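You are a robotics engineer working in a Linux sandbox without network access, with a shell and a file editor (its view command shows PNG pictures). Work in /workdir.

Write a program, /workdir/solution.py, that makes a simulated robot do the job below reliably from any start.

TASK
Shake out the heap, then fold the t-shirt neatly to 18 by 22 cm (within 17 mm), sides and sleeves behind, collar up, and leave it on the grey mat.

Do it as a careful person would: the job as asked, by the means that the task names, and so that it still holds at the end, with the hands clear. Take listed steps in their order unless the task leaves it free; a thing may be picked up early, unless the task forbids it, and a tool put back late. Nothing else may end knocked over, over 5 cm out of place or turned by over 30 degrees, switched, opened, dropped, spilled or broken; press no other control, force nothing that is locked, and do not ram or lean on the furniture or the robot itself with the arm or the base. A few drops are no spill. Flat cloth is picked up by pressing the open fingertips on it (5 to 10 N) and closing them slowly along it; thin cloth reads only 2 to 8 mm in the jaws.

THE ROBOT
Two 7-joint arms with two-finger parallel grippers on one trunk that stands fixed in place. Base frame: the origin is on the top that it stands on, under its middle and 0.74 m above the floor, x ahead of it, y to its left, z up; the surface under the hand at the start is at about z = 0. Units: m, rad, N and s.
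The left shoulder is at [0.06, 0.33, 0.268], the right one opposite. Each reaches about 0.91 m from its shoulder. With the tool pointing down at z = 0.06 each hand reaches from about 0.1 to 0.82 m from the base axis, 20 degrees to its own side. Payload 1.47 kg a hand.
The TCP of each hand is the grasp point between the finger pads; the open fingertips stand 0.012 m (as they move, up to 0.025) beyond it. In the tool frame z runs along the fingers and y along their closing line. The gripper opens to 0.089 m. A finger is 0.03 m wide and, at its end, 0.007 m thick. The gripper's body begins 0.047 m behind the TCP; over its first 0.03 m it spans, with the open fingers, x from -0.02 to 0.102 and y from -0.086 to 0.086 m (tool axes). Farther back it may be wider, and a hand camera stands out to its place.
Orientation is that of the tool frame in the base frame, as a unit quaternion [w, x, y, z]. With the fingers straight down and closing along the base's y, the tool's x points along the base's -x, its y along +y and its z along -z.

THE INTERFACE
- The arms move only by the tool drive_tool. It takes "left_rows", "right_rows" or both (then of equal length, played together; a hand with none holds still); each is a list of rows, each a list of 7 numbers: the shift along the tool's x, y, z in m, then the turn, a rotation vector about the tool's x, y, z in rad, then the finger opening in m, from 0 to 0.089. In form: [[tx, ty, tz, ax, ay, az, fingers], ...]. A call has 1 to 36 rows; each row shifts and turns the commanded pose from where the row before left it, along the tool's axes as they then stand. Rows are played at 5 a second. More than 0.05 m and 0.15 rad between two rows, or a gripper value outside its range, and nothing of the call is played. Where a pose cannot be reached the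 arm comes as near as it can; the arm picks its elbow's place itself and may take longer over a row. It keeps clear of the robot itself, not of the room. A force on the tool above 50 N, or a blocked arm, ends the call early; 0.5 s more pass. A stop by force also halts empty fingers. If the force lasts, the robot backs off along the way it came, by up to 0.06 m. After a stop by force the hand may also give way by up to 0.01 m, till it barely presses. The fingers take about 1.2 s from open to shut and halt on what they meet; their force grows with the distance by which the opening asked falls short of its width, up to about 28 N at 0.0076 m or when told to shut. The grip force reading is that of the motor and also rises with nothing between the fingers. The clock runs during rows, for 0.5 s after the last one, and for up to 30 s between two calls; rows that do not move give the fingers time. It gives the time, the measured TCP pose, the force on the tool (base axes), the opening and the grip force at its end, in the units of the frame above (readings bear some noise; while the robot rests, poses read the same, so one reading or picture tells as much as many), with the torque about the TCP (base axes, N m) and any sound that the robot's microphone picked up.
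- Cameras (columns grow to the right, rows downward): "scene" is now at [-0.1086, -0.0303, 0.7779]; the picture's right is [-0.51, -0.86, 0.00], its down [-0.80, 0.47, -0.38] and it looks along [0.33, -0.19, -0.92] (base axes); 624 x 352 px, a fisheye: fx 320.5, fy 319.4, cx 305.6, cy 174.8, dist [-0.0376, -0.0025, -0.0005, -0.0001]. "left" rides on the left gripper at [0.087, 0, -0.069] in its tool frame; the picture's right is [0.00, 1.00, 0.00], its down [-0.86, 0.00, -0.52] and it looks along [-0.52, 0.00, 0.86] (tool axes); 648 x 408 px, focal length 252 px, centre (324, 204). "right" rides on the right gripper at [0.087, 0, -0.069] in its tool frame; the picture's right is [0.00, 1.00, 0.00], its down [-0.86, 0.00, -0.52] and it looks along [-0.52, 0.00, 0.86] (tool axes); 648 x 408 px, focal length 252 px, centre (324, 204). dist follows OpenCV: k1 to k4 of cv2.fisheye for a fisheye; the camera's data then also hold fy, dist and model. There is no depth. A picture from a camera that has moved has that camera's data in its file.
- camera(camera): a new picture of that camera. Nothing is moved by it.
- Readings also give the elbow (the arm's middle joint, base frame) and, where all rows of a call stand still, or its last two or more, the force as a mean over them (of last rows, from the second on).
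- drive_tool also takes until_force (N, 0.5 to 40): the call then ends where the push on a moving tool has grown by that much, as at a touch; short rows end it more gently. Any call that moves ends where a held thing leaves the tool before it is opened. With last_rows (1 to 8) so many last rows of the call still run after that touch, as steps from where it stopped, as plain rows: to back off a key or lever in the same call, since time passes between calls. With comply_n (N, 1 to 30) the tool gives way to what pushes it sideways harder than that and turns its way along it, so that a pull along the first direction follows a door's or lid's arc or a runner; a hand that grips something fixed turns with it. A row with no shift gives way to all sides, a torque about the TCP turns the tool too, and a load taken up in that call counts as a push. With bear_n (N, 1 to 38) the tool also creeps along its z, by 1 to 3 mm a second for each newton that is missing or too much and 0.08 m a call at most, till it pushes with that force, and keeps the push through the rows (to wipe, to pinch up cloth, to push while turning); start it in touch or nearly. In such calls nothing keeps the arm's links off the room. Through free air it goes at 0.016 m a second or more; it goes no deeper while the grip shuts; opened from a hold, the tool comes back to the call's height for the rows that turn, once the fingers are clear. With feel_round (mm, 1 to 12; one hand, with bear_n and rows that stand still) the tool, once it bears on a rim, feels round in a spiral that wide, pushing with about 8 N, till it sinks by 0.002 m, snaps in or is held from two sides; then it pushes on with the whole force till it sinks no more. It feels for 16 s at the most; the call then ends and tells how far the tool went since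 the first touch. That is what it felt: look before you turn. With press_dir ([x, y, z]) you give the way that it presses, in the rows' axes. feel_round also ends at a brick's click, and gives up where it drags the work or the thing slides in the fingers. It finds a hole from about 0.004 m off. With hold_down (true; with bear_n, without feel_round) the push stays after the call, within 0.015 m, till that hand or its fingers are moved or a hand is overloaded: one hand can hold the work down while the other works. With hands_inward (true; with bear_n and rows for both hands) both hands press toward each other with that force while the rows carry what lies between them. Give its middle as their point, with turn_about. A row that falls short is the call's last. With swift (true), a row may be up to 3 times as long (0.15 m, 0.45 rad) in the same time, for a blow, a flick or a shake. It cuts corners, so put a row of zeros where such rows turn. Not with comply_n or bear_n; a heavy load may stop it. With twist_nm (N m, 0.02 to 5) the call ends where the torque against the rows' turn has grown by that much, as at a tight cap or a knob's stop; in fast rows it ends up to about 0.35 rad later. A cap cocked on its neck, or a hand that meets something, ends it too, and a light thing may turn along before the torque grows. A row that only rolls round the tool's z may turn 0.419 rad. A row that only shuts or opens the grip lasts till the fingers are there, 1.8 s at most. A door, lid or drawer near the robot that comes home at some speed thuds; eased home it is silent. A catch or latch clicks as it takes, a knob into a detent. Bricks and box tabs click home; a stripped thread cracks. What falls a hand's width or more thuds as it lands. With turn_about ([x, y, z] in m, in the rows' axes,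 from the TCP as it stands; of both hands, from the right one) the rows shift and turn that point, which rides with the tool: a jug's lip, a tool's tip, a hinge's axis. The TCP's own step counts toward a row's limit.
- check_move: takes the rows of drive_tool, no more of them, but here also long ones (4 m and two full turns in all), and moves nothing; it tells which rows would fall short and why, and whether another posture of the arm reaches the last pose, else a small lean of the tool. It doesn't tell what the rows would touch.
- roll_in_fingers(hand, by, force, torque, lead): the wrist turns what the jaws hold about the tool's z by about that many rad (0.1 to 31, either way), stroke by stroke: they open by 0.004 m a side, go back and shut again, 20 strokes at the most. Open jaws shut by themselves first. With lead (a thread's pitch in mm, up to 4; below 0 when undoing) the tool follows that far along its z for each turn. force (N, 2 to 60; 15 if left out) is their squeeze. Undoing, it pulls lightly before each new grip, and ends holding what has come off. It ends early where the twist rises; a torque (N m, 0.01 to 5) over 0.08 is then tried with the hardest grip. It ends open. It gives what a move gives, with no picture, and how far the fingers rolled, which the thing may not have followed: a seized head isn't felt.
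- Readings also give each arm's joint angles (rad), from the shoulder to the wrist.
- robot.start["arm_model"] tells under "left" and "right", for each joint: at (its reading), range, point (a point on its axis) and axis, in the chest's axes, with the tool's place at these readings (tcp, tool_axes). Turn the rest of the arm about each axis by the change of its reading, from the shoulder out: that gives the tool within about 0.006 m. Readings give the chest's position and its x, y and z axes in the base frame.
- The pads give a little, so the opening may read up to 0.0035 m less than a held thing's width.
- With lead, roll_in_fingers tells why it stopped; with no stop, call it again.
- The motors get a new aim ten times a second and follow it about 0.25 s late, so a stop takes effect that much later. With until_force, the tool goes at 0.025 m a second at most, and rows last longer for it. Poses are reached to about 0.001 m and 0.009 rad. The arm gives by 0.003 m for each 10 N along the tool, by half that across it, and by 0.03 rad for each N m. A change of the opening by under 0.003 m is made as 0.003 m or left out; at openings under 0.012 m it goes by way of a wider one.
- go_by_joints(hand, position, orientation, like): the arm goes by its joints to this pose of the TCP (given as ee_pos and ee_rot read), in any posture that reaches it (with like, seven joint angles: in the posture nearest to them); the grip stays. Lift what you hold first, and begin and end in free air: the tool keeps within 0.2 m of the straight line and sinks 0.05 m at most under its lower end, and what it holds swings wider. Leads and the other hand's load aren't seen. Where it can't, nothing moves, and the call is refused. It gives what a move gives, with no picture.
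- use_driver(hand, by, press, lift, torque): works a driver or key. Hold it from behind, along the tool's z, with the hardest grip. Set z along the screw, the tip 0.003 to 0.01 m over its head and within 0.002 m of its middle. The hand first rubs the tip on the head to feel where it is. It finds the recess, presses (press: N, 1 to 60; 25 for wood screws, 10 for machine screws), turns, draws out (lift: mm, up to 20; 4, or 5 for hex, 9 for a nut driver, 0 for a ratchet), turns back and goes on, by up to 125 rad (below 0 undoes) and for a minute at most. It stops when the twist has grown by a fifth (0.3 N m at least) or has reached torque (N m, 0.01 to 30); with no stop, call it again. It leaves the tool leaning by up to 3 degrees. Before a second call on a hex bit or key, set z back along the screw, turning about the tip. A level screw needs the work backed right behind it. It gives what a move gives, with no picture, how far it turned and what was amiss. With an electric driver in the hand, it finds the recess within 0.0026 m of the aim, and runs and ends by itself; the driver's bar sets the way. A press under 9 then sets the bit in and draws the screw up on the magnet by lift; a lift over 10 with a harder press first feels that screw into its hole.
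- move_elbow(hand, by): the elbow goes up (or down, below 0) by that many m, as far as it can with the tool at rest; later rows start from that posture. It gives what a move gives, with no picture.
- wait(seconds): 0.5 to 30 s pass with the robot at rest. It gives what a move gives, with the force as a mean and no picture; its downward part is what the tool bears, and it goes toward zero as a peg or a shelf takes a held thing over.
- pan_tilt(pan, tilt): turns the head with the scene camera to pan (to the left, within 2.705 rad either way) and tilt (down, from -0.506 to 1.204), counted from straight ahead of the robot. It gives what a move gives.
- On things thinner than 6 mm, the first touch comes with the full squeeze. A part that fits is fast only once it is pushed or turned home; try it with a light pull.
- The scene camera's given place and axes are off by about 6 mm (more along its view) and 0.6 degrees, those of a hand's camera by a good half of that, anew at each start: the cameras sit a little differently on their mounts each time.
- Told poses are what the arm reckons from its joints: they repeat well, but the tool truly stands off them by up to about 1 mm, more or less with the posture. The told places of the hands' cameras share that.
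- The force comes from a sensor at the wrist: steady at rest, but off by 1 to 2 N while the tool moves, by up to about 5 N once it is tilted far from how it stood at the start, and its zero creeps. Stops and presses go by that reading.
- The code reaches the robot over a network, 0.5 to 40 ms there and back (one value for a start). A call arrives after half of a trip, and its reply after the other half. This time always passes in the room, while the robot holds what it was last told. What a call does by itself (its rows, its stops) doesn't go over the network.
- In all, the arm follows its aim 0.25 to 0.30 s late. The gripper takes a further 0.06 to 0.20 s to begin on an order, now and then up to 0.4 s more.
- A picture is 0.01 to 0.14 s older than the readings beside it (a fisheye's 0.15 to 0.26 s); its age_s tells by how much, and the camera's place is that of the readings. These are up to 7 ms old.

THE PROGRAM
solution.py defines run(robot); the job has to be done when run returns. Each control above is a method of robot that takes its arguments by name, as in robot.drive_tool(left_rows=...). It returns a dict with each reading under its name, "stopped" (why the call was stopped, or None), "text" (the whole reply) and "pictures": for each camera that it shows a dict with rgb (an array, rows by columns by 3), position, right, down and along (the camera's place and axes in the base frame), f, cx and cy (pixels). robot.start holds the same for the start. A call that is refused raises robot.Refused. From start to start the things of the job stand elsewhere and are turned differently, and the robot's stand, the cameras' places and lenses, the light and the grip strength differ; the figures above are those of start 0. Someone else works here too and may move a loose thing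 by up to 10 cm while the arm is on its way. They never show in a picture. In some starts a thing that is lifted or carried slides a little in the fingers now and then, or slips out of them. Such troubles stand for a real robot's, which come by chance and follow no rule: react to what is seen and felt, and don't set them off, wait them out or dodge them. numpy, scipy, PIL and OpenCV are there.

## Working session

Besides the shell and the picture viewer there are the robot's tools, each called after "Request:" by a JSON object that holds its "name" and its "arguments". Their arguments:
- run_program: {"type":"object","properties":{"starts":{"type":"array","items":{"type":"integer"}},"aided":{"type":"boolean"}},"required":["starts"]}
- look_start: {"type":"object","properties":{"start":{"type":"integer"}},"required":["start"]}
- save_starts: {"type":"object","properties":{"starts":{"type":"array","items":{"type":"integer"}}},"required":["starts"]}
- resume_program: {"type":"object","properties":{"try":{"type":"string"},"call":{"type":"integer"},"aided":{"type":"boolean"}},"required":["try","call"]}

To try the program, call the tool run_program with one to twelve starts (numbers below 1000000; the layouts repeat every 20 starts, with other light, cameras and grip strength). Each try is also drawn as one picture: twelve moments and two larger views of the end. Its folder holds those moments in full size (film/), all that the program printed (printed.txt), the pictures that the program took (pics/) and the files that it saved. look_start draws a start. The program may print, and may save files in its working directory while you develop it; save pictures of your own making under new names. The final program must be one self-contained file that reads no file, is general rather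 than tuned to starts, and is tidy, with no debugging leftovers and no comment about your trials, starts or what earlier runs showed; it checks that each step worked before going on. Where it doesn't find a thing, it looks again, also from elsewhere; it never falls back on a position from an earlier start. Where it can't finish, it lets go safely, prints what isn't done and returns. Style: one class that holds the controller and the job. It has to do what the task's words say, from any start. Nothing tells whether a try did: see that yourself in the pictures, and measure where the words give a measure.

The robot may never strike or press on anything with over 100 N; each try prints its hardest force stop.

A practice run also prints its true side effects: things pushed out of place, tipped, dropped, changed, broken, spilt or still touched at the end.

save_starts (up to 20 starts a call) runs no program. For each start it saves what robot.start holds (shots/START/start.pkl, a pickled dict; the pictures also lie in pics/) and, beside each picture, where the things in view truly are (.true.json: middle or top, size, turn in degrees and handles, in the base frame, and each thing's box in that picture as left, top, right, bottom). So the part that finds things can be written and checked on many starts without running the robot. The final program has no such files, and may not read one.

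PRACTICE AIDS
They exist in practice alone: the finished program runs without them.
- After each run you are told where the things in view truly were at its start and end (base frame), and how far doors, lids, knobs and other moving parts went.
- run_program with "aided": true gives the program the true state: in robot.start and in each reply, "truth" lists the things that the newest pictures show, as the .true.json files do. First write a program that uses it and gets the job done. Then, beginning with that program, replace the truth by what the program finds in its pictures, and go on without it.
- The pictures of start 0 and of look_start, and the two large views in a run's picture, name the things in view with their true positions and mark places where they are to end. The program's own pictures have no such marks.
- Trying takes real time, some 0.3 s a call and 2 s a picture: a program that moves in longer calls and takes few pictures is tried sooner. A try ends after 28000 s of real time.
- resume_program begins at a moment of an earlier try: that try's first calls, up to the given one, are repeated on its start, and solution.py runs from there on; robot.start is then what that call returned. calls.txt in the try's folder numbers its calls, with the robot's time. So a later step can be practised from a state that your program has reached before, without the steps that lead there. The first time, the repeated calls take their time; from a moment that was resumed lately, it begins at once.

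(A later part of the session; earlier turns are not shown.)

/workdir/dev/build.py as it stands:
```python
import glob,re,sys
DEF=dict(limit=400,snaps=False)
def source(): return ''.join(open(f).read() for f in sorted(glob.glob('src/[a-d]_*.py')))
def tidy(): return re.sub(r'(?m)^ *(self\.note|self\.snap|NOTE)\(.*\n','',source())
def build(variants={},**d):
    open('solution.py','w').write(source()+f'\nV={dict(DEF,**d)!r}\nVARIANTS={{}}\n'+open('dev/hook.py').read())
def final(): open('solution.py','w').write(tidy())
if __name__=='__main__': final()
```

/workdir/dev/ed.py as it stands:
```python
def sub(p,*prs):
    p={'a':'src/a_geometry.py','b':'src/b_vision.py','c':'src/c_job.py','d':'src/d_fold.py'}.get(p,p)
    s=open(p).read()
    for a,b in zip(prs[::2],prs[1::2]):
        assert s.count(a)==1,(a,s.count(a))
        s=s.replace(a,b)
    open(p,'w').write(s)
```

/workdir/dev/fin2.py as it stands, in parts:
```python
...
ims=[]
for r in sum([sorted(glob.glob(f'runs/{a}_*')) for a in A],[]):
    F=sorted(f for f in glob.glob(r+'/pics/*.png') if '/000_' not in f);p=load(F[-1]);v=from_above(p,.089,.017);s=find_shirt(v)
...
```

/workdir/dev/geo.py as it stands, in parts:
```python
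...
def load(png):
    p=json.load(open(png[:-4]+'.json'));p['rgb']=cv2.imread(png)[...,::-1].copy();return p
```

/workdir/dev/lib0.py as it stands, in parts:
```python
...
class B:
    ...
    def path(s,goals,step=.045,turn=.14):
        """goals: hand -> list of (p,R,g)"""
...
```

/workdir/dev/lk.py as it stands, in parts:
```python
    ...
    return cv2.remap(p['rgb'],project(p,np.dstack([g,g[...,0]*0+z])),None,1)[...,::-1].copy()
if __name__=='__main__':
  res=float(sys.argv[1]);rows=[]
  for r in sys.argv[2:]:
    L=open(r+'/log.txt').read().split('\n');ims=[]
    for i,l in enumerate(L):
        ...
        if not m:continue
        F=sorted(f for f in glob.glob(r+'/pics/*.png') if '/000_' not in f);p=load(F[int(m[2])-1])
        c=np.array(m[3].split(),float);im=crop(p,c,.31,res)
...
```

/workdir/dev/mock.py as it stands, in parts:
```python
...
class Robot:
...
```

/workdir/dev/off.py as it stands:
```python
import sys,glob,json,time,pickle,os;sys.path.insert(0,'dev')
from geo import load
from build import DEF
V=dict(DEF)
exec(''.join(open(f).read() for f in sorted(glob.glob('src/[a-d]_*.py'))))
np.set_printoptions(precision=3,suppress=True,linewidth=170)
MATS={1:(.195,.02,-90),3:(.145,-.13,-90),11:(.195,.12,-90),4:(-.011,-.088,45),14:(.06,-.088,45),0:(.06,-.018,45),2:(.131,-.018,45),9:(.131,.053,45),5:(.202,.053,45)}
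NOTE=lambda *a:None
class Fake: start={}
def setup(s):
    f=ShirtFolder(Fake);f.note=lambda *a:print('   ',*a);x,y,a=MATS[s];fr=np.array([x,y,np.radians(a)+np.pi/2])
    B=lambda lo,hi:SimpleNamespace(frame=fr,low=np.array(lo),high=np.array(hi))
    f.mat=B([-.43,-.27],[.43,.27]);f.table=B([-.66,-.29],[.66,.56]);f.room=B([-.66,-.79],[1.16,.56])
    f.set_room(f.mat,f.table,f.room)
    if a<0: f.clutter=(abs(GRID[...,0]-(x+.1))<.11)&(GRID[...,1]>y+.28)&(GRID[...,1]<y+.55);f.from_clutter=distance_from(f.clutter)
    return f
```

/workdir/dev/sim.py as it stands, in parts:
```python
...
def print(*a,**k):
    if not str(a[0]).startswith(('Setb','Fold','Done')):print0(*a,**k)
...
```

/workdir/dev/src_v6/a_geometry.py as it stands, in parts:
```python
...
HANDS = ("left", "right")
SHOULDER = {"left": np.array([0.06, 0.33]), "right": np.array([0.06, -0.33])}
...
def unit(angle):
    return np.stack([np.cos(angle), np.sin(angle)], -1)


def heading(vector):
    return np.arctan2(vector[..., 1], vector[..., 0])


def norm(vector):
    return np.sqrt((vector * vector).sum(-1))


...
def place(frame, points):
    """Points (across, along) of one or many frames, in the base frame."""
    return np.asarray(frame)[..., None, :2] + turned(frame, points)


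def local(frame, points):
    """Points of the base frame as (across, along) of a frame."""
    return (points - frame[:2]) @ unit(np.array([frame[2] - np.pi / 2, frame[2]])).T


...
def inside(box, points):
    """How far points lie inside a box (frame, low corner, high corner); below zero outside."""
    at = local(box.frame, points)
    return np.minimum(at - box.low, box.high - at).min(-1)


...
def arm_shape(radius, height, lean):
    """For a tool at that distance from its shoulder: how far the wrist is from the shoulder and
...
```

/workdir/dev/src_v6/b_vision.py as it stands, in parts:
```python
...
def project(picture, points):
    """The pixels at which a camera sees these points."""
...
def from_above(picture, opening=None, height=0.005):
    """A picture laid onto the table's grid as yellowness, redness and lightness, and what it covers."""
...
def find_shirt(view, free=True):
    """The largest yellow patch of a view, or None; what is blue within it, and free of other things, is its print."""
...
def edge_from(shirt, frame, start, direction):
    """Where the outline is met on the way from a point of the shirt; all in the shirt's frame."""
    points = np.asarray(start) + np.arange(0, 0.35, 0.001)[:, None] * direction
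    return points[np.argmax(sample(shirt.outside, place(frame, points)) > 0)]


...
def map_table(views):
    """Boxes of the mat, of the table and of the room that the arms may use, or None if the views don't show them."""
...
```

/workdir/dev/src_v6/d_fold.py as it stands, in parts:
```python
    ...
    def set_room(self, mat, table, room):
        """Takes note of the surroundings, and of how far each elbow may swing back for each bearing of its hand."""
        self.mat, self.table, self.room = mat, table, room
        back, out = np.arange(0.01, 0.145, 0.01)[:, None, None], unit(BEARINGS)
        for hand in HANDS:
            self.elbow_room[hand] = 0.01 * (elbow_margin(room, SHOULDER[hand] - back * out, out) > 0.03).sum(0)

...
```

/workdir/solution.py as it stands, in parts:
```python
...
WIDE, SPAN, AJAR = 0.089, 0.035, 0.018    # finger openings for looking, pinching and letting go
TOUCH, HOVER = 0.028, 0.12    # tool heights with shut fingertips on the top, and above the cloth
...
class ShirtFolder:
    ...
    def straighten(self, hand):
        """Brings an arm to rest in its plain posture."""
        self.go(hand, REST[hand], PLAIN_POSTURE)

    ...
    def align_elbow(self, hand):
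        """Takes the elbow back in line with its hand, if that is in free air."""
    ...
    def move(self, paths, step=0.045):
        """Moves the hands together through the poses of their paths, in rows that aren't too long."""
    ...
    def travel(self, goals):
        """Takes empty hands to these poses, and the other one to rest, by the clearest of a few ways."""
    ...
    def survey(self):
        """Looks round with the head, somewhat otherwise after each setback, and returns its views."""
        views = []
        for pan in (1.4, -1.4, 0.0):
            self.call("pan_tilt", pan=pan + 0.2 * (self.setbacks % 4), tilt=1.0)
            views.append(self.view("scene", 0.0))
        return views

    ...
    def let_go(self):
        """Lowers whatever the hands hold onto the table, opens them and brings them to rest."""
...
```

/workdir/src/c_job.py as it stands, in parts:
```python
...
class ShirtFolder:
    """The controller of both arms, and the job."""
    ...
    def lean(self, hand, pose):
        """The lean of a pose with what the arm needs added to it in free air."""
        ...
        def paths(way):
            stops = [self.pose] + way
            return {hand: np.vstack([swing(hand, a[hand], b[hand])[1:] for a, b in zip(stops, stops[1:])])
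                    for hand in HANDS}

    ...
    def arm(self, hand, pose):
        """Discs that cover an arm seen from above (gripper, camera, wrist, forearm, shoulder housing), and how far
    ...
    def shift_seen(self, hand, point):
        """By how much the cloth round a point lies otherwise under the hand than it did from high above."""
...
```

View /workdir/pics/s.png

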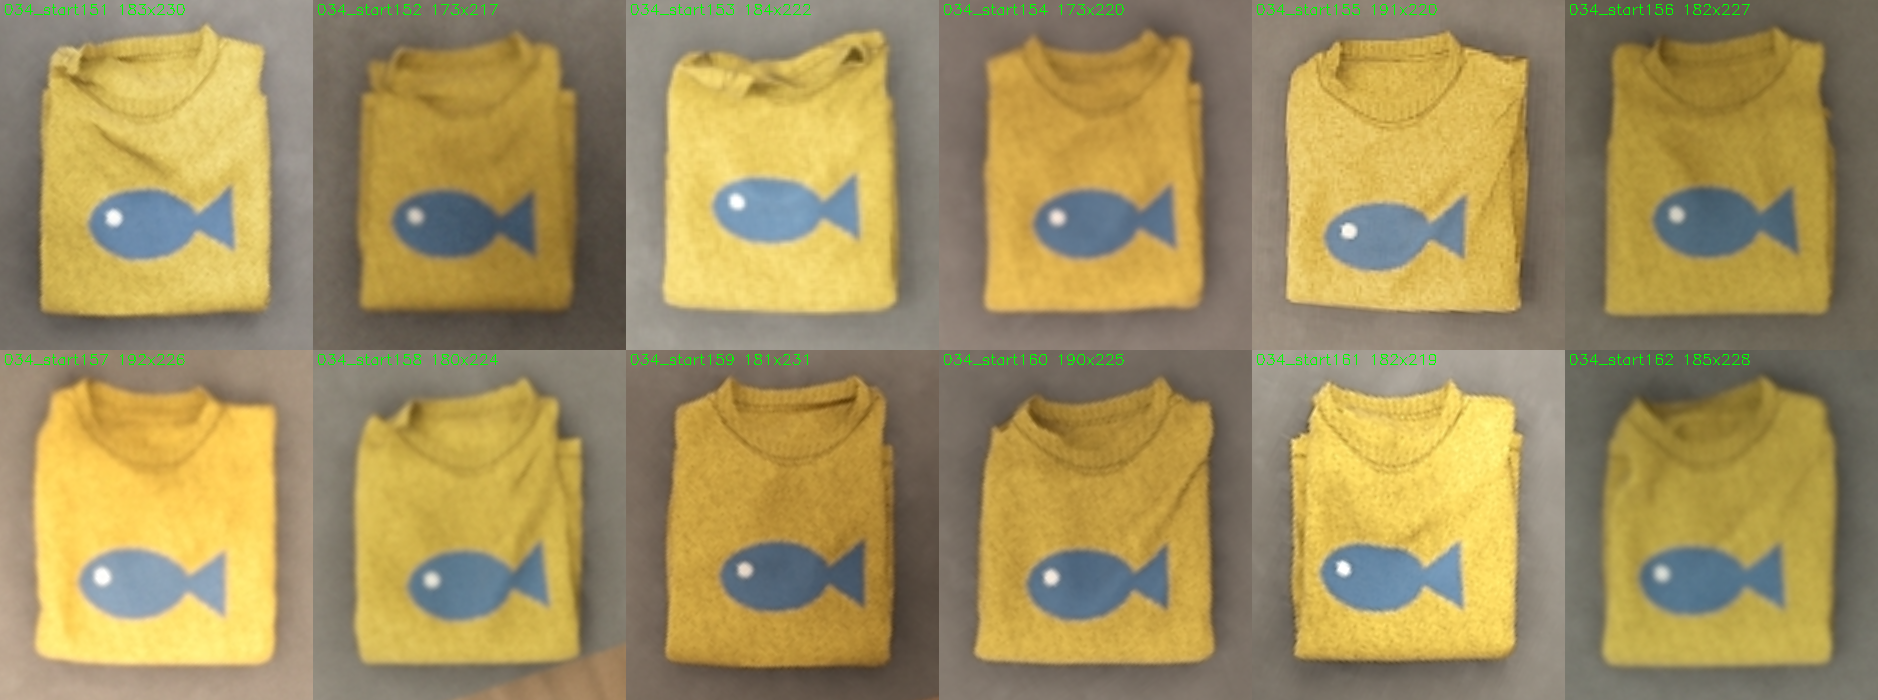

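View /workdir/runs/034_start155/film.png

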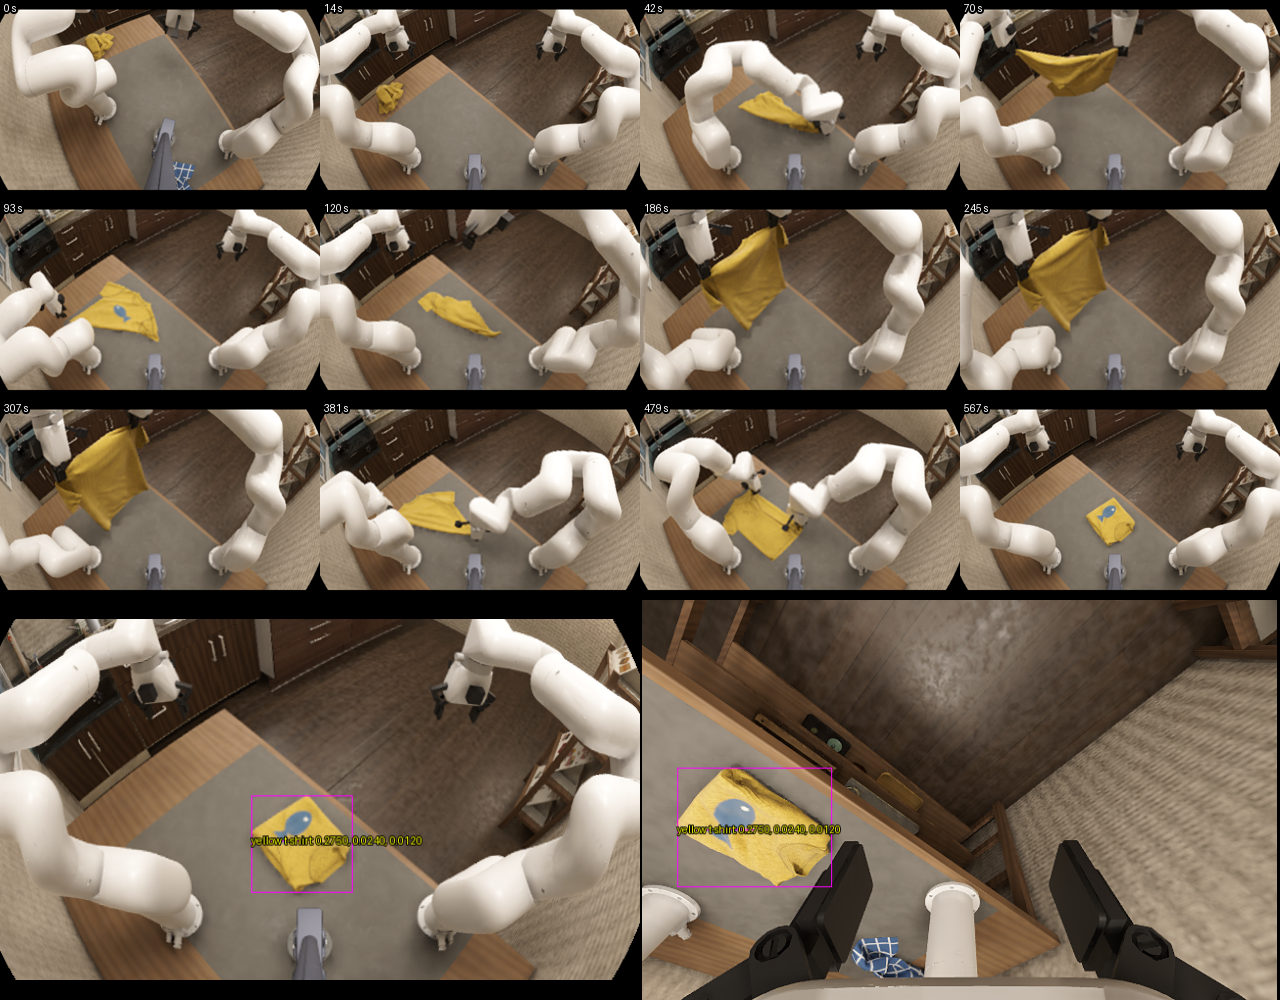

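```bash
cd /workdir; awk '{printf "%s:%s:%s ", $1,$2,substr($4,1,5)}' runs/034_start155/calls.txt | fold -w 220; echo; cat runs/034_start155/pics/186_left.json; echo; python3 - <<'EOF'
import json,glob
for f in sorted(glob.glob('runs/034_start155/pics/*.json')):
    j=json.load(open(f));print(f[-14:-5],[round(x,3) for x in j['position']],end='; ')
EOF
```

```text
1:3.6:go_by 2:7.0:go_by 3:8.8:pan_t 4:8.8:camer 5:11.8:pan_t 6:11.8:camer 7:13.8:pan_t 8:13.9:camer 9:17.2:drive 10:17.2:camer 11:20.4:drive 12:20.4:camer 13:25.1:drive 14:25.1:camer 15:26.4:drive 16:29.3:drive 17:33.1:d
rive 18:34.2:drive 19:36.9:drive 20:42.5:drive 21:43.4:drive 22:44.6:drive 23:48.0:drive 24:49.5:drive 25:49.5:camer 26:52.1:go_by 27:55.8:drive 28:55.9:camer 29:55.9:camer 30:57.3:drive 31:64.8:drive 32:68.0:drive 33:70
.3:drive 34:71.1:drive 35:72.0:drive 36:72.8:drive 37:74.1:drive 38:76.3:drive 39:77.8:wait 40:82.2:drive 41:83.1:drive 42:84.3:drive 43:87.5:drive 44:87.5:camer 45:91.7:drive 46:92.9:drive 47:92.9:camer 48:94.1:drive 49
:98.7:drive 50:102.6:drive 51:105.6:drive 52:108.2:drive 53:113.7:drive 54:114.7:drive 55:115.9:drive 56:118.5:drive 57:120.3:drive 58:120.4:camer 59:124.6:drive 60:124.6:camer 61:124.7:camer 62:125.9:drive 63:135.1:driv
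e 64:138.2:drive 65:140.4:drive 66:141.2:drive 67:142.0:drive 68:143.4:drive 69:145.7:drive 70:147.2:wait 71:151.6:drive 72:152.5:drive 73:153.9:drive 74:156.8:drive 75:156.9:camer 76:174.5:drive 77:174.5:camer 78:174.6:
camer 79:176.1:drive 80:179.8:drive 81:183.4:drive 82:185.7:drive 83:187.2:go_by 84:187.9:drive 85:189.3:drive 86:191.6:drive 87:193.1:wait 88:194.1:drive 89:195.4:go_by 90:197.1:drive 91:198.2:go_by 92:201.8:drive 93:20
3.0:go_by 94:204.0:drive 95:205.1:go_by 96:207.6:drive 97:208.6:drive 98:209.8:drive 99:210.9:go_by 100:214.5:drive 101:214.5:camer 102:231.3:drive 103:231.3:camer 104:231.4:camer 105:232.8:drive 106:240.8:drive 107:245.
0:drive 108:247.3:drive 109:248.8:go_by 110:249.8:drive 111:251.2:drive 112:253.3:drive 113:254.8:wait 114:256.0:drive 115:257.3:go_by 116:258.4:drive 117:259.5:go_by 118:262.3:drive 119:263.7:go_by 120:264.6:drive 121:2
65.6:go_by 122:267.6:drive 123:268.5:drive 124:269.8:drive 125:270.9:go_by 126:274.9:drive 127:274.9:camer 128:290.5:drive 129:290.5:camer 130:290.6:camer 131:291.9:drive 132:296.6:drive 133:300.0:drive 134:302.9:drive 1
35:304.5:go_by 136:305.3:drive 137:306.8:drive 138:309.8:drive 139:311.3:wait 140:312.2:drive 141:313.5:go_by 142:315.3:drive 143:316.4:go_by 144:319.2:drive 145:320.6:go_by 146:321.5:drive 147:322.5:go_by 148:324.4:driv
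e 149:325.4:drive 150:326.7:drive 151:327.8:go_by 152:331.3:drive 153:331.3:camer 154:335.8:drive 155:335.8:camer 156:335.9:camer 157:337.1:go_by 158:339.8:drive 159:341.7:go_by 160:342.7:drive 161:343.8:drive 162:347.3:
drive 163:348.2:go_by 164:349.4:go_by 165:352.8:drive 166:354.1:drive 167:354.2:camer 168:359.4:drive 169:359.4:camer 170:359.5:camer 171:360.9:drive 172:364.0:drive 173:367.2:drive 174:369.5:drive 175:370.3:drive 176:37
1.0:drive 177:372.4:drive 178:375.3:drive 179:376.9:wait 180:381.2:drive 181:383.0:drive 182:384.1:drive 183:388.1:drive 184:388.1:camer 185:406.3:drive 186:406.3:camer 187:406.4:camer 188:407.8:drive 189:411.7:drive 190
:415.5:drive 191:416.6:go_by 192:417.8:drive 193:420.7:drive 194:421.9:go_by 195:422.7:drive 196:424.1:drive 197:426.4:drive 198:427.9:wait 199:428.9:drive 200:430.1:go_by 201:431.9:drive 202:433.0:go_by 203:436.4:drive 
204:437.6:go_by 205:438.7:drive 206:439.8:go_by 207:440.9:drive 208:443.3:drive 209:444.2:drive 210:445.4:drive 211:446.7:go_by 212:450.2:drive 213:450.3:camer 214:453.8:drive 215:453.8:camer 216:453.9:camer 217:455.1:dr
ive 218:459.3:drive 219:463.0:drive 220:464.0:drive 221:465.3:drive 222:466.4:go_by 223:469.4:drive 224:469.4:camer 225:473.6:drive 226:473.7:camer 227:473.7:camer 228:475.0:drive 229:479.1:drive 230:481.9:drive 231:482.
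8:drive 232:484.1:drive 233:487.1:drive 234:487.1:camer 235:490.3:drive 236:490.4:camer 237:490.4:camer 238:491.8:drive 239:499.5:drive 240:503.3:drive 241:504.2:drive 242:505.4:drive 243:508.6:drive 244:508.6:camer 245:
513.7:drive 246:513.7:camer 247:513.8:camer 248:515.0:drive 249:523.2:drive 250:524.7:drive 251:525.7:drive 252:526.9:drive 253:530.1:drive 254:530.1:camer 255:534.6:drive 256:534.6:camer 257:534.7:camer 258:536.7:drive 
259:545.1:drive 260:549.2:drive 261:550.5:go_by 262:551.6:drive 263:553.4:drive 264:554.7:drive 265:559.6:drive 266:561.0:go_by 267:562.2:drive 268:562.2:camer 269:564.9:drive 270:566.3:go_by 271:567.3:drive 
{"position": [0.2623, 0.4862, 0.1852], "right": [0.9845, 0.1089, -0.1371], "down": [0.1664, -0.8258, 0.5388], "along": [-0.0545, -0.5533, -0.8313], "f": 251.7, "cx": 324.0, "cy": 204.0, "age_s": 0.047}
/000_left [0.263, 0.466, 0.409]; 000_right [0.301, 0.059, 0.355]; 000_scene [-0.104, 0.015, 0.777]; 005_scene [-0.148, 0.072, 0.79]; 007_scene [-0.147, -0.072, 0.79]; 009_scene [-0.087, 0.0, 0.79]; 011_right [0.382, 0.025, 0.613]; /014_left [0.459, 0.601, 0.572]; /016_left [0.557, 0.416, 0.188]; 031_right [0.334, 0.036, 0.615]; /035_left [0.378, 0.401, 0.19]; 036_right [0.248, -0.053, 0.189]; 056_right [0.37, 0.211, 0.612]; /060_left [0.232, 0.569, 0.189]; 075_right [0.331, 0.039, 0.615]; /077_left [0.423, 0.408, 0.188]; 078_right [0.24, -0.034, 0.19]; 095_right [0.367, 0.209, 0.614]; /098_left [0.399, 0.343, 0.19]; 099_right [0.541, 0.097, 0.19]; 125_right [0.29, 0.156, 0.615]; /128_left [0.362, 0.342, 0.187]; 129_right [0.581, 0.169, 0.19]; 155_right [0.284, 0.159, 0.614]; /158_left [0.369, 0.343, 0.189]; 159_right [0.581, 0.16, 0.19]; 184_right [0.286, 0.16, 0.616]; /186_left [0.262, 0.486, 0.185]; 187_right [0.307, 0.01, 0.188]; 199_right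 [0.304, 0.149, 0.576]; /201_left [0.262, 0.487, 0.185]; 202_right [0.308, 0.011, 0.19]; 218_right [0.368, 0.212, 0.612]; /221_left [0.333, 0.406, 0.189]; 222_right [0.503, 0.178, 0.188]; 249_right [0.285, 0.16, 0.615]; /252_left [0.598, 0.168, 0.189]; 253_right [0.356, 0.007, 0.19]; 261_right [0.301, 0.172, 0.615]; 263_right [0.197, 0.04, 0.189]; /264_left [0.521, 0.184, 0.189]; 272_right [0.369, 0.111, 0.614]; /274_left [0.394, 0.4, 0.189]; 275_right [0.207, 0.171, 0.19]; 283_right [0.384, 0.133, 0.571]; 285_right [0.237, 0.019, 0.189]; /286_left [0.588, 0.069, 0.188]; 293_right [0.377, 0.082, 0.574]; 296_right [0.626, 0.052, 0.188]; /297_left [0.446, 0.329, 0.188]; /308_left [0.278, 0.02, 0.573]; 
```

```bash
cd /workdir; cat > dev/w155.py <<'EOF'
exec(open('dev/mock.py').read().split("def poly_view")[0])
r='runs/034_start155/pics/'
f=ShirtFolder(Robot());f.note=lambda *a:None
f.set_room(*map_table([from_above(load(r+n+'_scene.png'),None,0.) for n in('005','007','009')]));print(f.table,f.room,{h:inside(f.room,SHOULDER[h]) for h in HANDS})
def tcp(n):
    p=load(r+n+'.png');a,d=np.array(p['along']),np.array(p['down']);z=.854*a-.52*d;x=-.52*a-.854*d
    return np.array(p['position'])-.087*x+.069*z,z,heading(x)
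for n in('158_left','184_right','186_left','187_right','199_right','201_left','202_right'):print(n,*tcp(n))
p,z,yaw=tcp('186_left');P=np.r_[p[:2],.12,yaw,0,0]
for zz in(.12,.07,.05,.034,.028):
    P[2]=zz;o=P[:2]-SHOULDER['left'];out=unit(heading(o));L=f.lean('left',P);st,el=arm_shape(norm(o),zz,L@out);print(zz,'lean',L@out,'stretch %.3f reach %.3f'%(st,el),'wall',inside(f.room,SHOULDER['left']+el*out),'margin',f.arm('left',P)[1])
EOF
python3 dev/w155.py; cat dev/e8.py | head -40; ls dev/*.py | tr '\n' ' '
```

```text
namespace(frame=array([0.18 , 0.   , 0.777]), low=array([-0.64 , -0.658]), high=array([0.214, 0.742])) namespace(frame=array([0.18 , 0.   , 0.777]), low=array([-0.64 , -0.658]), high=array([0.714, 1.242])) {'left': np.float64(0.320518240063138), 'right': np.float64(0.34110988888254745)}
158_left [0.298 0.394 0.12 ] [ 0.001 -0.005 -1.   ] -0.6271787618376236
184_right [0.262 0.107 0.521] [ 0.145  0.314 -0.938] 1.1396844420297119
186_left [0.263 0.397 0.119] [-0.133 -0.043 -0.99 ] 1.6848723352724262
187_right [ 0.317 -0.076  0.119] [ 0.001  0.001 -1.   ] 1.6836297939647689
199_right [0.278 0.098 0.481] [ 0.156  0.312 -0.937] 1.0982514888619146
201_left [0.263 0.398 0.119] [-0.126 -0.04  -0.991] 1.6832976002526878
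202_right [ 0.319 -0.074  0.12 ] [-0.002  0.007 -1.   ] 1.6911318339004724
0.12 lean -0.14505786054165073 stretch 0.207 reach -0.142 wall 0.25772165831899235 margin 0.07161406938302961
0.07 lean -0.011322325677063427 stretch 0.150 reach -0.141 wall 0.25816197768389704 margin 0.015175637837195471
0.05 lean -0.0052760372437428244 stretch 0.143 reach -0.114 wall 0.26983700517019693 margin 0.0077797494714429705
0.034 lean 0.0 stretch 0.139 reach -0.088 wall 0.28149914368742857 margin 0.0036617389251895616
0.028 lean 0.0 stretch 0.138 reach -0.077 wall 0.2866311440398325 margin 0.0030980732690724377
import sys;sys.path.insert(0,'dev')
from build import build
v=eval('dict(%s)'%' '.join(sys.argv[1:]))
build({},**dict(dict(limit=9999,folds=[1,-1],head=0.),**v))
open('solution.py','a').write('''
import re
def _exp(self):
    self.note('variant',%r)
    self.get_ready()
    self.folds=list(V['folds']);self.frame=np.array([.17,0,V['head']]);self.hangs=['shoulders']
    try:
        for _ in range(V.get('steps',5)):
            if HALF in self.folds:
                print(self.faults(self.look()),_log[-2][:80],self.truth['top_z'])
                self.opening={h:WIDE for h in HANDS};self.travel({'left':np.r_[self.shirt.middle+[0,.14],.13,-1.57,0,-.5]});self.snap('close','left')
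                break
            self.next_step()
    except Setback as e:
        print(e);self.note('setback',e)
    print([re.findall(r"'[lr]', ([.\\d]+)",l) for l in _log if ' held ' in l])
ShirtFolder.run=_exp
'''%v)
dev/armdata.py dev/b1.py dev/build.py dev/dr.py dev/dr2.py dev/dr3.py dev/e1.py dev/e10.py dev/e11.py dev/e2.py dev/e3.py dev/e4.py dev/e5.py dev/e6.py dev/e7.py dev/e8.py dev/e9.py dev/ed.py dev/el.py dev/el2.py dev/fe2.py dev/feas.py dev/fin.py dev/fin2.py dev/fl.py dev/geo.py dev/h4.py dev/hook.py dev/j1.py dev/kin.py dev/lg.py dev/lib0.py dev/lib1.py dev/lib2.py dev/lk.py dev/lk2.py dev/looks.py dev/m2.py dev/m3.py dev/maps.py dev/mock.py dev/off.py dev/pr.py dev/pr2.py dev/seq.py dev/sheet.py dev/sim.py dev/sl.py dev/sn.py dev/solution_034.py dev/st.py dev/st2.py dev/t.py dev/t2.py dev/tr.py dev/w155.py dev/wd.py dev/y2.py dev/y3.py dev/yk.py 
```

```bash
cd /workdir; cat > dev/e12.py <<'EOF'
import sys;sys.path.insert(0,'dev')
from build import build
build({},limit=9999)
open('solution.py','a').write('''
def _exp(self):
    for hand in ('right','left'): self.straighten(hand)
    self.set_room(*map_table(self.survey()))
    def st(tag):
        R=self.reading;print(tag,'t%.1f'%R['time'],np.array(R['left_ee_pos']),'el',np.array(R['left_elbow']),'q',np.round(R['left_joint angles'],2),'wall %.3f'%inside(self.room,np.array(R['left_elbow'][:2])))
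    for variant in (0,1,2):
      try:
        self.opening={h:AJAR for h in HANDS}
        self.travel({'left':np.array([.298,.394,.12,-.63,0,0]),'right':np.array([.51,.2,.12,-.63,0,0])})
        if variant!=1:self.align_elbow('left')
        st('released')
        self.opening={h:WIDE for h in HANDS}
        self.travel({'right':np.array([.262,.107,.521,1.14,.148,.32])});st('look')
        self.opening={h:SPAN for h in HANDS}
        P={'left':np.array([.263,.397,.12,1.685,0,0]),'right':np.array([.317,-.076,.12,1.685,0,0])}
        self.travel(P);st('hover')
        s=np.array([-.008,0]) if variant==2 else 0
        self.move({h:[np.r_[p[:2]+s,z,p[3:]] for z in (.07,TOUCH+.006)] for h,p in P.items()});st('down')
        self.move({h:[p] for h,p in P.items()});st('up')
      except Setback as e:
        print(e);st('setback');self.let_go()
ShirtFolder.run=_exp
''')
EOF
python3 dev/e12.py
```

```text
(no output)
```

Request:
{"name": "run_program", "arguments": {"starts": [155], "aided": true}}

```text
start 155: the program ran to its end; ended at 63 s after 30 calls; force stops 0; side effects: none; picture: runs/035_start155/film.png
truly, at the start (base frame, m): grey mat top [0.131, 0.053, 0.0], turned 45.0 degrees; yellow t-shirt middle [0.416, 0.545, 0.032], its own corners (two of the hem, then the upper outer ends) [[0.353, 0.496, 0.001], [0.409, 0.543, 0.001], [0.511, 0.487, 0.001], [0.329, 0.578, 0.001]], the middle of its top edge [0.499, 0.57, 0.005], 20% lying open
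truly, at the end (base frame, m): grey mat top [0.131, 0.053, 0.0], turned 45.0 degrees; yellow t-shirt middle [0.416, 0.545, 0.032], its own corners (two of the hem, then the upper outer ends) [[0.353, 0.496, 0.001], [0.409, 0.543, 0.001], [0.511, 0.487, 0.001], [0.329, 0.578, 0.001]], the middle of its top edge [0.499, 0.57, 0.005], 20% lying open
released t20.0 [0.298 0.394 0.12 ] el [-0.076  0.296  0.53 ] q [-0.25 -0.67 -0.01  2.95 -0.02  0.86 -0.87] wall 0.250
look t23.6 [0.469 0.35  0.3  ] el [0.045 0.314 0.565] q [-0.28 -0.24  0.21  2.08  0.05  1.3  -0.1 ] wall 0.321
hover t28.0 [0.263 0.397 0.12 ] el [-0.052  0.228  0.524] q [-0.63 -0.7   0.33  2.91  0.23  1.06  1.16] wall 0.315
down t30.3 [0.263 0.397 0.034] el [-0.017  0.302  0.554] q [-0.33 -0.46  0.02  3.14  0.02  0.46  1.35] wall 0.287
up t31.2 [0.263 0.396 0.12 ] el [-0.077  0.28   0.527] q [-0.34 -0.69  0.03  2.93  0.02  1.03  1.36] wall 0.260
released t35.6 [0.298 0.395 0.12 ] el [-0.091  0.373  0.521] q [ 0.13 -0.71 -0.45  2.93 -0.36  0.91 -0.62] wall 0.184
look t40.4 [0.47  0.351 0.3  ] el [0.045 0.314 0.565] q [-0.29 -0.24  0.21  2.08  0.05  1.3  -0.09] wall 0.321
hover t44.0 [0.263 0.396 0.12 ] el [-0.051  0.227  0.524] q [-0.63 -0.7   0.34  2.91  0.24  1.06  1.17] wall 0.316
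down t46.3 [0.263 0.398 0.034] el [-0.017  0.302  0.554] q [-0.33 -0.46  0.02  3.14  0.01  0.46  1.36] wall 0.287
up t47.2 [0.263 0.397 0.12 ] el [-0.074  0.281  0.529] q [-0.34 -0.68  0.02  2.92  0.01  1.03  1.36] wall 0.262
released t52.9 [0.297 0.394 0.119] el [-0.075  0.297  0.531] q [-0.25 -0.66 -0.02  2.94 -0.01  0.87 -0.88] wall 0.250
look t56.5 [0.47  0.349 0.3  ] el [0.043 0.314 0.565] q [-0.28 -0.24  0.21  2.08  0.05  1.29 -0.09] wall 0.320
hover t60.0 [0.263 0.397 0.121] el [-0.052  0.227  0.524] q [-0.63 -0.7   0.33  2.91  0.24  1.06  1.16] wall 0.315
down t62.5 [0.255 0.397 0.034] el [-0.017  0.271  0.549] q [-0.5  -0.5   0.28  3.16  0.3   0.49  1.16] wall 0.309
up t63.4 [0.263 0.396 0.12 ] el [-0.06   0.237  0.524] q [-0.56 -0.7   0.28  2.92  0.19  1.05  1.22] wall 0.303
t56.5 r77 p3 travel 0.0716 0.0180 t63.4 r87 p3 end
```

```bash
cd /workdir; cat >> dev/w155.py <<'EOF'
st=pickle.load(open('shots/1/start.pkl','rb'));print([j['range'] for j in st['arm_model']['left']['joints']] if 'joints' in st['arm_model']['left'] else st['arm_model']['left'])
f.note=lambda *a:print(*a)
for a,b in(('184_right','186_left'),('199_right','201_left')):
    f.shirt=find_shirt(from_above(load(r+a+'.png'),.089,.005));f.view=lambda h:from_above(load(r+b+'.png'),SPAN);f.shift_seen('left',tcp(b)[0][:2])
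for rad in(.2,.206,.214,.22,.23,.24,.25):print(rad,[round(float(arm_shape(rad,z,0)[0]),3) for z in(.034,.028,.02)])
EOF
python3 dev/w155.py | tail -11
python3 - <<'EOF'
import re,glob,numpy as np
R=[]
for f in glob.glob('/workdir/runs/0[23]*/trace.txt'):
    for l in open(f):
        for k in re.finditer(r'\b([lr]) \[([^\]]*)\] el \[([^\]]*)\] q \[([^\]]*)\]',l):
            p,e,q=(np.array(k[i].split(),float) for i in(2,3,4));S=np.array([.06,.33 if k[1]=='l' else -.33]);o=p[:2]-S;b=np.arctan2(o[1],o[0])
            R.append((q[3],f[14:-10],l.split()[0],l.split()[1],k[1],np.hypot(*o),p[2],b+(q[0] if k[1]=='l' else -q[0]),q))
R.sort(key=lambda r:-r[0])
for r in R[:40]:print('%.2f %s %s %s %s r %.3f z %.3f lag %.2f %s'%r)
EOF
```

```text
0.028 lean 0.0 stretch 0.138 reach -0.077 wall 0.2866311440398325 margin 0.0030980732690724377
{'at': [0.49323, 0.19792, 0.25534, 1.56277, -0.05044, 1.38946, -2.39075], 'range': [[-3.05433, 3.05433], [-2.02458, 2.05949], [-3.05433, 3.05433], [-0.05236, 3.15905], [-3.05433, 3.05433], [-1.65806, 3.10669], [-3.05433, 3.05433]], 'point': [[0.06, 0.33, 0.0], [0.06, 0.33, 0.0], [0.1107, 0.3027, 0.2873], [0.1483, 0.2675, 0.2773], [0.407, 0.0303, 0.2909], [0.407, 0.0303, 0.2909], [0.4623, -0.0215, 0.1938]], 'axis': [[0.0, 0.0, -1.0], [0.4736, 0.8808, 0.0], [-0.1732, 0.0931, -0.9805], [0.6764, 0.7349, -0.0497], [-0.7173, 0.6725, 0.1824], [0.6839, 0.7295, -0.0002], [0.0016, -0.0013, 1.0]], 'slides': [False, False, False, False, False, False, False], 'tcp': [0.462, -0.0213, 0.044], 'tool_axes': [[-1.0, 0.0022, 0.0016], [0.0022, 1.0, 0.0013], [-0.0016, 0.0013, -1.0]]}
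hover left [-0.008 -0.006] 0.01511879049676026 0.06263498920086392
hover left [-0.008 -0.008] 0.016233766233766232 0.07142857142857142
0.2 [0.125, 0.124, 0.124]
0.206 [0.131, 0.13, 0.13]
0.214 [0.139, 0.138, 0.138]
0.22 [0.145, 0.144, 0.144]
0.23 [0.155, 0.154, 0.154]
0.24 [0.165, 0.164, 0.164]
0.25 [0.175, 0.174, 0.174]
3.16 029_start106 t146.0 drive_tool r r 0.206 z 0.034 lag 0.21 [ 0.86 -0.51  0.36  3.16  0.37  0.5   0.19]
3.16 029_start106 t158.1 drive_tool r r 0.208 z 0.025 lag 0.21 [ 0.86 -0.44  0.37  3.16  0.38  0.43  0.19]
3.16 035_start155 t62.5 drive_tool l r 0.206 z 0.034 lag -0.17 [-0.5  -0.5   0.28  3.16  0.3   0.49  1.16]
3.16 032_start121 t526.8 drive_tool r r 0.210 z 0.025 lag 0.15 [ 1.   -0.43  0.26  3.16  0.27  0.41  0.51]
3.15 029_start111 t387.9 drive_tool r r 0.212 z 0.034 lag 0.15 [ 1.03 -0.48  0.26  3.15  0.26  0.47  0.59]
3.15 033_start134 t184.1 drive_tool l r 0.212 z 0.035 lag -0.10 [-0.34 -0.48  0.16  3.15  0.16  0.47  1.31]
3.15 033_start134 t191.6 drive_tool l r 0.212 z 0.027 lag -0.09 [-0.33 -0.42  0.16  3.15  0.17  0.41  1.3 ]
3.15 032_start121 t517.8 drive_tool r r 0.209 z 0.034 lag 0.15 [ 1.   -0.49  0.26  3.15  0.26  0.48  0.52]
3.14 033_start129 t585.1 drive_tool l r 0.215 z 0.034 lag 0.03 [-0.27 -0.45 -0.06  3.14 -0.05  0.45 -0.92]
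3.14 027_start0 t344.2 drive_tool l r 0.207 z 0.046 lag -0.16 [ 0.54 -0.57  0.28  3.14  0.27  0.58  0.48]
3.14 027_start0 t345.2 drive_tool l r 0.208 z 0.048 lag -0.17 [ 0.53 -0.57  0.27  3.14  0.26  0.6   0.47]
3.14 029_start111 t396.7 drive_tool r r 0.213 z 0.028 lag 0.15 [ 1.03 -0.43  0.26  3.14  0.26  0.43  0.58]
3.14 033_start134 t834.2 drive_tool l r 0.218 z 0.027 lag -0.02 [-0.42 -0.39  0.03  3.14  0.03  0.39  1.09]
3.14 035_start155 t30.3 drive_tool l r 0.214 z 0.034 lag -0.01 [-0.33 -0.46  0.02  3.14  0.02  0.46  1.35]
3.14 035_start155 t46.3 drive_tool l r 0.214 z 0.034 lag -0.01 [-0.33 -0.46  0.02  3.14  0.01  0.46  1.36]
3.14 027_start11 t53.0 drive_tool r r 0.214 z 0.034 lag 0.09 [ 1.06 -0.46  0.16  3.14  0.15  0.46  0.48]
3.14 027_start11 t61.1 drive_tool r r 0.214 z 0.025 lag 0.10 [ 1.05 -0.39  0.16  3.14  0.16  0.39  0.47]
3.14 027_start1 t396.4 drive_tool l r 0.213 z 0.034 lag -0.14 [ 0.51 -0.46  0.22  3.14  0.22  0.48 -0.13]
3.14 027_start1 t400.1 drive_tool l r 0.214 z 0.024 lag -0.13 [ 0.51 -0.4   0.23  3.14  0.23  0.4  -0.13]
3.14 027_start1 t401.6 drive_tool l r 0.212 z 0.032 lag -0.13 [ 0.51 -0.46  0.22  3.14  0.22  0.46 -0.13]
3.14 033_start138 t409.1 drive_tool l r 0.215 z 0.034 lag -0.05 [-0.59 -0.46  0.08  3.14  0.09  0.46  1.26]
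3.14 033_start138 t413.4 drive_tool l r 0.214 z 0.025 lag -0.05 [-0.59 -0.39  0.09  3.14  0.09  0.39  1.27]
3.14 029_start104 t188.0 drive_tool l r 0.218 z 0.029 lag -0.01 [-0.28 -0.41  0.03  3.14  0.03  0.41  1.32]
3.14 029_start104 t511.0 drive_tool l r 0.215 z 0.034 lag 0.02 [-0.26 -0.46 -0.04  3.14 -0.05  0.46 -1.19]
3.14 029_start104 t514.3 drive_tool l r 0.216 z 0.031 lag 0.02 [-0.26 -0.44 -0.04  3.14 -0.05  0.43 -1.2 ]
3.13 033_start129 t594.6 drive_tool l r 0.217 z 0.028 lag 0.04 [-0.26 -0.4  -0.06  3.13 -0.05  0.41 -0.92]
3.13 033_start129 t704.4 drive_tool l r 0.218 z 0.033 lag -0.08 [-0.4  -0.44  0.14  3.13  0.13  0.45  1.13]
3.13 033_start129 t710.7 drive_tool l r 0.220 z 0.028 lag -0.08 [-0.4  -0.4   0.13  3.13  0.13  0.4   1.12]
3.13 027_start0 t426.9 drive_tool l r 0.215 z 0.039 lag -0.30 [ 0.84 -0.52  0.48  3.13  0.46  0.53  2.46]
3.13 032_start118 t87.2 drive_tool l r 0.217 z 0.034 lag 0.07 [-0.48 -0.45 -0.12  3.13 -0.11  0.45  1.52]
3.13 032_start118 t91.6 drive_tool l r 0.219 z 0.027 lag 0.07 [-0.48 -0.39 -0.12  3.13 -0.11  0.4   1.51]
3.13 032_start123 t271.9 drive_tool r r 0.215 z 0.034 lag 0.19 [-0.63 -0.46  0.3   3.13  0.29  0.48  0.76]
3.13 032_start123 t280.4 drive_tool r r 0.217 z 0.027 lag 0.19 [-0.63 -0.4   0.3   3.13  0.29  0.41  0.75]
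3.13 032_start116 t519.4 drive_tool l r 0.217 z 0.034 lag 0.10 [-0.18 -0.44 -0.15  3.13 -0.14  0.46  0.58]
3.13 032_start116 t527.2 drive_tool l r 0.220 z 0.027 lag 0.10 [-0.18 -0.38 -0.15  3.13 -0.14  0.4   0.57]
3.13 033_start134 t826.3 drive_tool l r 0.216 z 0.034 lag -0.02 [-0.42 -0.44  0.04  3.13  0.02  0.46  1.1 ]
3.13 033_start126 t139.8 drive_tool r r 0.216 z 0.035 lag 0.15 [ 0.96 -0.45  0.25  3.13  0.24  0.47  0.43]
3.13 033_start126 t148.4 drive_tool r r 0.217 z 0.029 lag 0.16 [ 0.95 -0.42  0.26  3.13  0.24  0.42  0.44]
3.13 029_start104 t184.0 drive_tool l r 0.216 z 0.035 lag -0.02 [-0.28 -0.45  0.03  3.13  0.03  0.46  1.32]
3.12 027_start14 t263.6 drive_tool l r 0.224 z 0.034 lag -0.00 [-0.34 -0.41  0.01  3.12  0.    0.43  0.97]
```

```bash
cd /workdir; sed -i 's/for variant in (0,1,2):/for variant in ((-.008,-.006),(-.008,-.008),(-.012,-.004),(-.016,-.008),(-.024,-.01)):/; s/if variant!=1:self.align_elbow/self.align_elbow/; s/s=np.array(\[-.008,0\]) if variant==2 else 0/s=np.array(variant);print(s)/; s/;st(.look.)//; s/^        st(.released.)$//' dev/e12.py; python3 dev/e12.py
```

```text
(no output)
```

Request:
{"name": "run_program", "arguments": {"starts": [155], "aided": true}}

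```text
start 155: the program ran to its end; ended at 143 s after 68 calls; force stops 0; side effects: pressed on wallx- with the arm or base; picture: runs/036_start155/film.png
truly, at the start (base frame, m): grey mat top [0.131, 0.053, 0.0], turned 45.0 degrees; yellow t-shirt middle [0.416, 0.545, 0.032], its own corners (two of the hem, then the upper outer ends) [[0.353, 0.496, 0.001], [0.409, 0.543, 0.001], [0.511, 0.487, 0.001], [0.329, 0.578, 0.001]], the middle of its top edge [0.499, 0.57, 0.005], 20% lying open
truly, at the end (base frame, m): grey mat top [0.131, 0.053, 0.0], turned 45.0 degrees; yellow t-shirt middle [0.416, 0.545, 0.032], its own corners (two of the hem, then the upper outer ends) [[0.353, 0.496, 0.001], [0.409, 0.543, 0.001], [0.511, 0.487, 0.001], [0.329, 0.578, 0.001]], the middle of its top edge [0.499, 0.57, 0.005], 20% lying open
hover t28.7 [0.263 0.396 0.12 ] el [-0.052  0.228  0.525] q [-0.62 -0.7   0.33  2.91  0.23  1.06  1.17] wall 0.315
[-0.008 -0.006]
down t31.5 [0.255 0.391 0.034] el [-0.052  0.352  0.543] q [-0.02 -0.54 -0.49  3.16 -0.51  0.52  1.69] wall 0.226
up t32.6 [0.263 0.397 0.12 ] el [-0.097  0.364  0.519] q [ 0.08 -0.73 -0.43  2.91 -0.3   1.08  1.61] wall 0.186
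hover t46.8 [0.262 0.395 0.119] el [-0.054  0.226  0.523] q [-0.63 -0.71  0.34  2.92  0.24  1.06  1.17] wall 0.315
[-0.008 -0.008]
stopped in row 1 (left hand): the arm was blocked (forearm on something outside); the commanded pose is now the measured one
setback t50.8 [0.266 0.4   0.123] el [-0.114  0.47   0.465] q [ 0.5  -0.96 -0.86  2.87 -0.66  1.25  1.93] wall 0.099
hover t75.0 [0.262 0.396 0.12 ] el [-0.053  0.226  0.523] q [-0.63 -0.71  0.34  2.92  0.24  1.07  1.17] wall 0.315
[-0.012 -0.004]
stopped in row 2 (left hand): the arm was blocked (forearm on something outside); the commanded pose is now the measured one
setback t78.8 [0.269 0.403 0.124] el [-0.112  0.472  0.465] q [ 0.51 -0.95 -0.87  2.86 -0.67  1.26  1.95] wall 0.099
hover t102.6 [0.262 0.397 0.121] el [-0.052  0.227  0.524] q [-0.63 -0.7   0.34  2.91  0.23  1.07  1.17] wall 0.315
[-0.016 -0.008]
stopped in row 2 (left hand): the arm was blocked (forearm on something outside); the commanded pose is now the measured one
setback t106.7 [0.267 0.404 0.123] el [-0.113  0.47   0.466] q [ 0.5  -0.95 -0.87  2.86 -0.67  1.26  1.94] wall 0.099
hover t129.9 [0.262 0.398 0.12 ] el [-0.054  0.226  0.523] q [-0.63 -0.71  0.34  2.92  0.23  1.06  1.17] wall 0.315
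[-0.024 -0.01 ]
stopped in row 1 (left hand): the arm was blocked (forearm on something outside); the commanded pose is now the measured one
setback t133.8 [0.266 0.402 0.122] el [-0.112  0.464  0.471] q [ 0.48 -0.93 -0.84  2.87 -0.65  1.24  1.92] wall 0.104
t137.7 r182 p3 travel 0.0957 0.0180 t143.0 r190 p3 end
```

```bash
cd /workdir; python3 - <<'EOF'
import sys;sys.path.insert(0,'dev')
from ed import sub
sub('a','''WRIST_RANGE = 2.75
''','''WRIST_RANGE = 2.75
NEAREST = 0.22    # a low hand nearer than this to its shoulder folds the elbow to its stop
''','''def leaning(lean):
''','''def within_reach(hand, pose):
    """The pose, moved away from the shoulder where the arm could reach it only by swinging its elbow far out."""
    offset = pose[:2] - SHOULDER[hand]
    lacking = max(NEAREST - norm(offset), 0) if pose[2] < 0.06 else 0
    return np.r_[pose[:2] + lacking * unit(heading(offset)), pose[2:]]


def leaning(lean):
''')
sub('c','''        for goals in zip(*paths.values()):
''','''        for goals in zip(*([within_reach(hand, pose) for pose in path] for hand, path in paths.items())):
''')
EOF
sed -i 's/(-.024,-.01)):/(-.024,-.01),(-.03,-.03)):/' dev/e12.py; python3 dev/e12.py
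cat > dev/col.py <<'EOF'
# col.py RUN.. : every finished package: reach from the print to the collar's end
import sys;A=sys.argv[1:];sys.argv=sys.argv[:1]
exec(open('dev/lk.py').read().split("if __name__")[0])
R=[]
for r in sum([sorted(glob.glob(f'runs/{a}_*')) for a in A],[]):
    F=sorted(f for f in glob.glob(r+'/pics/*.png') if '/000_' not in f);P=[]
    if os.path.exists(r+'/log.txt'):
        for l in open(r+'/log.txt'):
            w=l.split()
            if len(w)<5:continue
            if w[3]=='look':n=int(w[2][1:])
            if w[3]=='final':P.append(F[n-1])
    else:P=[F[-1]]
    for f in P:
        p=load(f);s=find_shirt(from_above(p,.089,.017))
        (cx,cy),wh,an=cv2.minAreaRect(np.float32(s.edge));w,l=sorted(wh);h=np.radians(an)+(np.pi/2 if wh[0]<wh[1] else 0)
        if (s.print.mean(0)-[cx,cy])@unit(h)>0:h+=np.pi
        fr=np.array([cx,cy,h]);c=local(fr,s.print).mean(0)
        d=[edge_from(s,fr,(a,c[1]),[0,1])[1]-c[1] for a in(-.07,-.045,-.02,0,.02,.045,.07)]
        g=np.stack(np.meshgrid(np.arange(-.11,.11,.001),np.arange(.125,-.125,-.001)),-1);q=place(fr,g)
        im=cv2.remap(p['rgb'],project(p,np.dstack([q,q[...,0]*0+.017])),None,1)[...,::-1].copy();key=min(d[2:5])
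        cv2.putText(im,r[5:].replace('start','')+' %.0f'%(1e3*key),(3,222),0,.5,(0,0,255),1);cv2.putText(im,'%.0fx%.0f %.3f'%(1e3*w,1e3*l,s.area/w/l),(3,240),0,.5,(0,0,255),1)
        R.append((key,im,r[5:],np.round(np.array(d)*1e3),round(c[0],3)))
R.sort(key=lambda r:r[0]);ims=[r[1] for r in R]
for r in R:print(*r[2:])
while len(ims)%9:ims.append(ims[0]*0)
cv2.imwrite('pics/s.png',np.vstack([np.hstack(ims[j:j+9]) for j in range(0,len(ims),9)]))
EOF
python3 dev/col.py 032 033 034
```

```text
032_start116 [110. 119. 112. 114. 114. 125. 119.] 0.002
034_start153 [121. 122. 115. 116. 123. 133. 140.] -0.0
032_start112 [138. 132. 126. 119. 123. 141. 140.] 0.001
033_start138 [118. 118. 122. 122. 133. 147. 145.] 0.007
033_start126 [130. 127. 124. 125. 131. 134. 131.] -0.01
033_start130 [125. 125. 131. 130. 140. 154. 150.] -0.003
033_start129 [137. 137. 134. 131. 132. 141. 140.] -0.006
033_start143 [126. 133. 137. 134. 132. 150. 144.] -0.0
034_start154 [133. 143. 133. 132. 135. 149. 145.] 0.004
033_start143 [123. 130. 133. 133. 137. 152. 120.] 0.011
034_start152 [128. 137. 137. 138. 143. 147. 139.] -0.008
032_start113 [148. 149. 140. 138. 139. 143. 130.] -0.008
032_start118 [135. 140. 140. 141. 147. 152. 143.] 0.0
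034_start156 [140. 144. 140. 142. 146. 152. 142.] -0.001
034_start162 [138. 137. 140. 146. 153. 153. 145.] -0.011
033_start126 [147. 146. 141. 142. 146. 143. 143.] -0.01
034_start160 [127. 146. 141. 142. 148. 156. 149.] -0.001
032_start115 [135. 147. 143. 142. 144. 150. 138.] -0.004
034_start161 [144. 147. 142. 142. 146. 146. 143.] -0.016
033_start130 [133. 140. 143. 146. 153. 158. 149.] 0.002
033_start138 [141. 152. 143. 144. 147. 154. 146.] 0.011
033_start142 [135. 148. 144. 143. 145. 150. 146.] 0.007
032_start124 [149. 149. 145. 144. 145. 144. 128.] -0.008
033_start136 [136. 151. 146. 144. 145. 147. 142.] -0.003
033_start128 [145. 153. 147. 145. 147. 155. 137.] -0.017
032_start117 [135. 144. 146. 150. 157. 150. 142.] -0.006
032_start125 [136. 148. 149. 146. 150. 154. 142.] -0.003
033_start137 [144. 149. 146. 146. 150. 155. 142.] -0.009
034_start151 [136. 140. 146. 146. 148. 152. 142.] 0.0
034_start158 [131. 142. 146. 147. 152. 160. 142.] 0.005
034_start159 [138. 152. 149. 148. 150. 154. 152.] 0.005
033_start145 [138. 164. 154. 150. 149. 150. 136.] -0.012
034_start157 [155. 159. 151. 149. 150. 147. 141.] -0.005
032_start110 [150. 152. 151. 154. 158. 155. 142.] -0.009
034_start155 [143. 154. 153. 154. 157. 150. 142.] -0.014
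033_start127 [141. 153. 156. 155. 156. 156. 146.] 0.003
032_start119 [146. 153. 157. 156. 157. 159. 146.] 0.007
```

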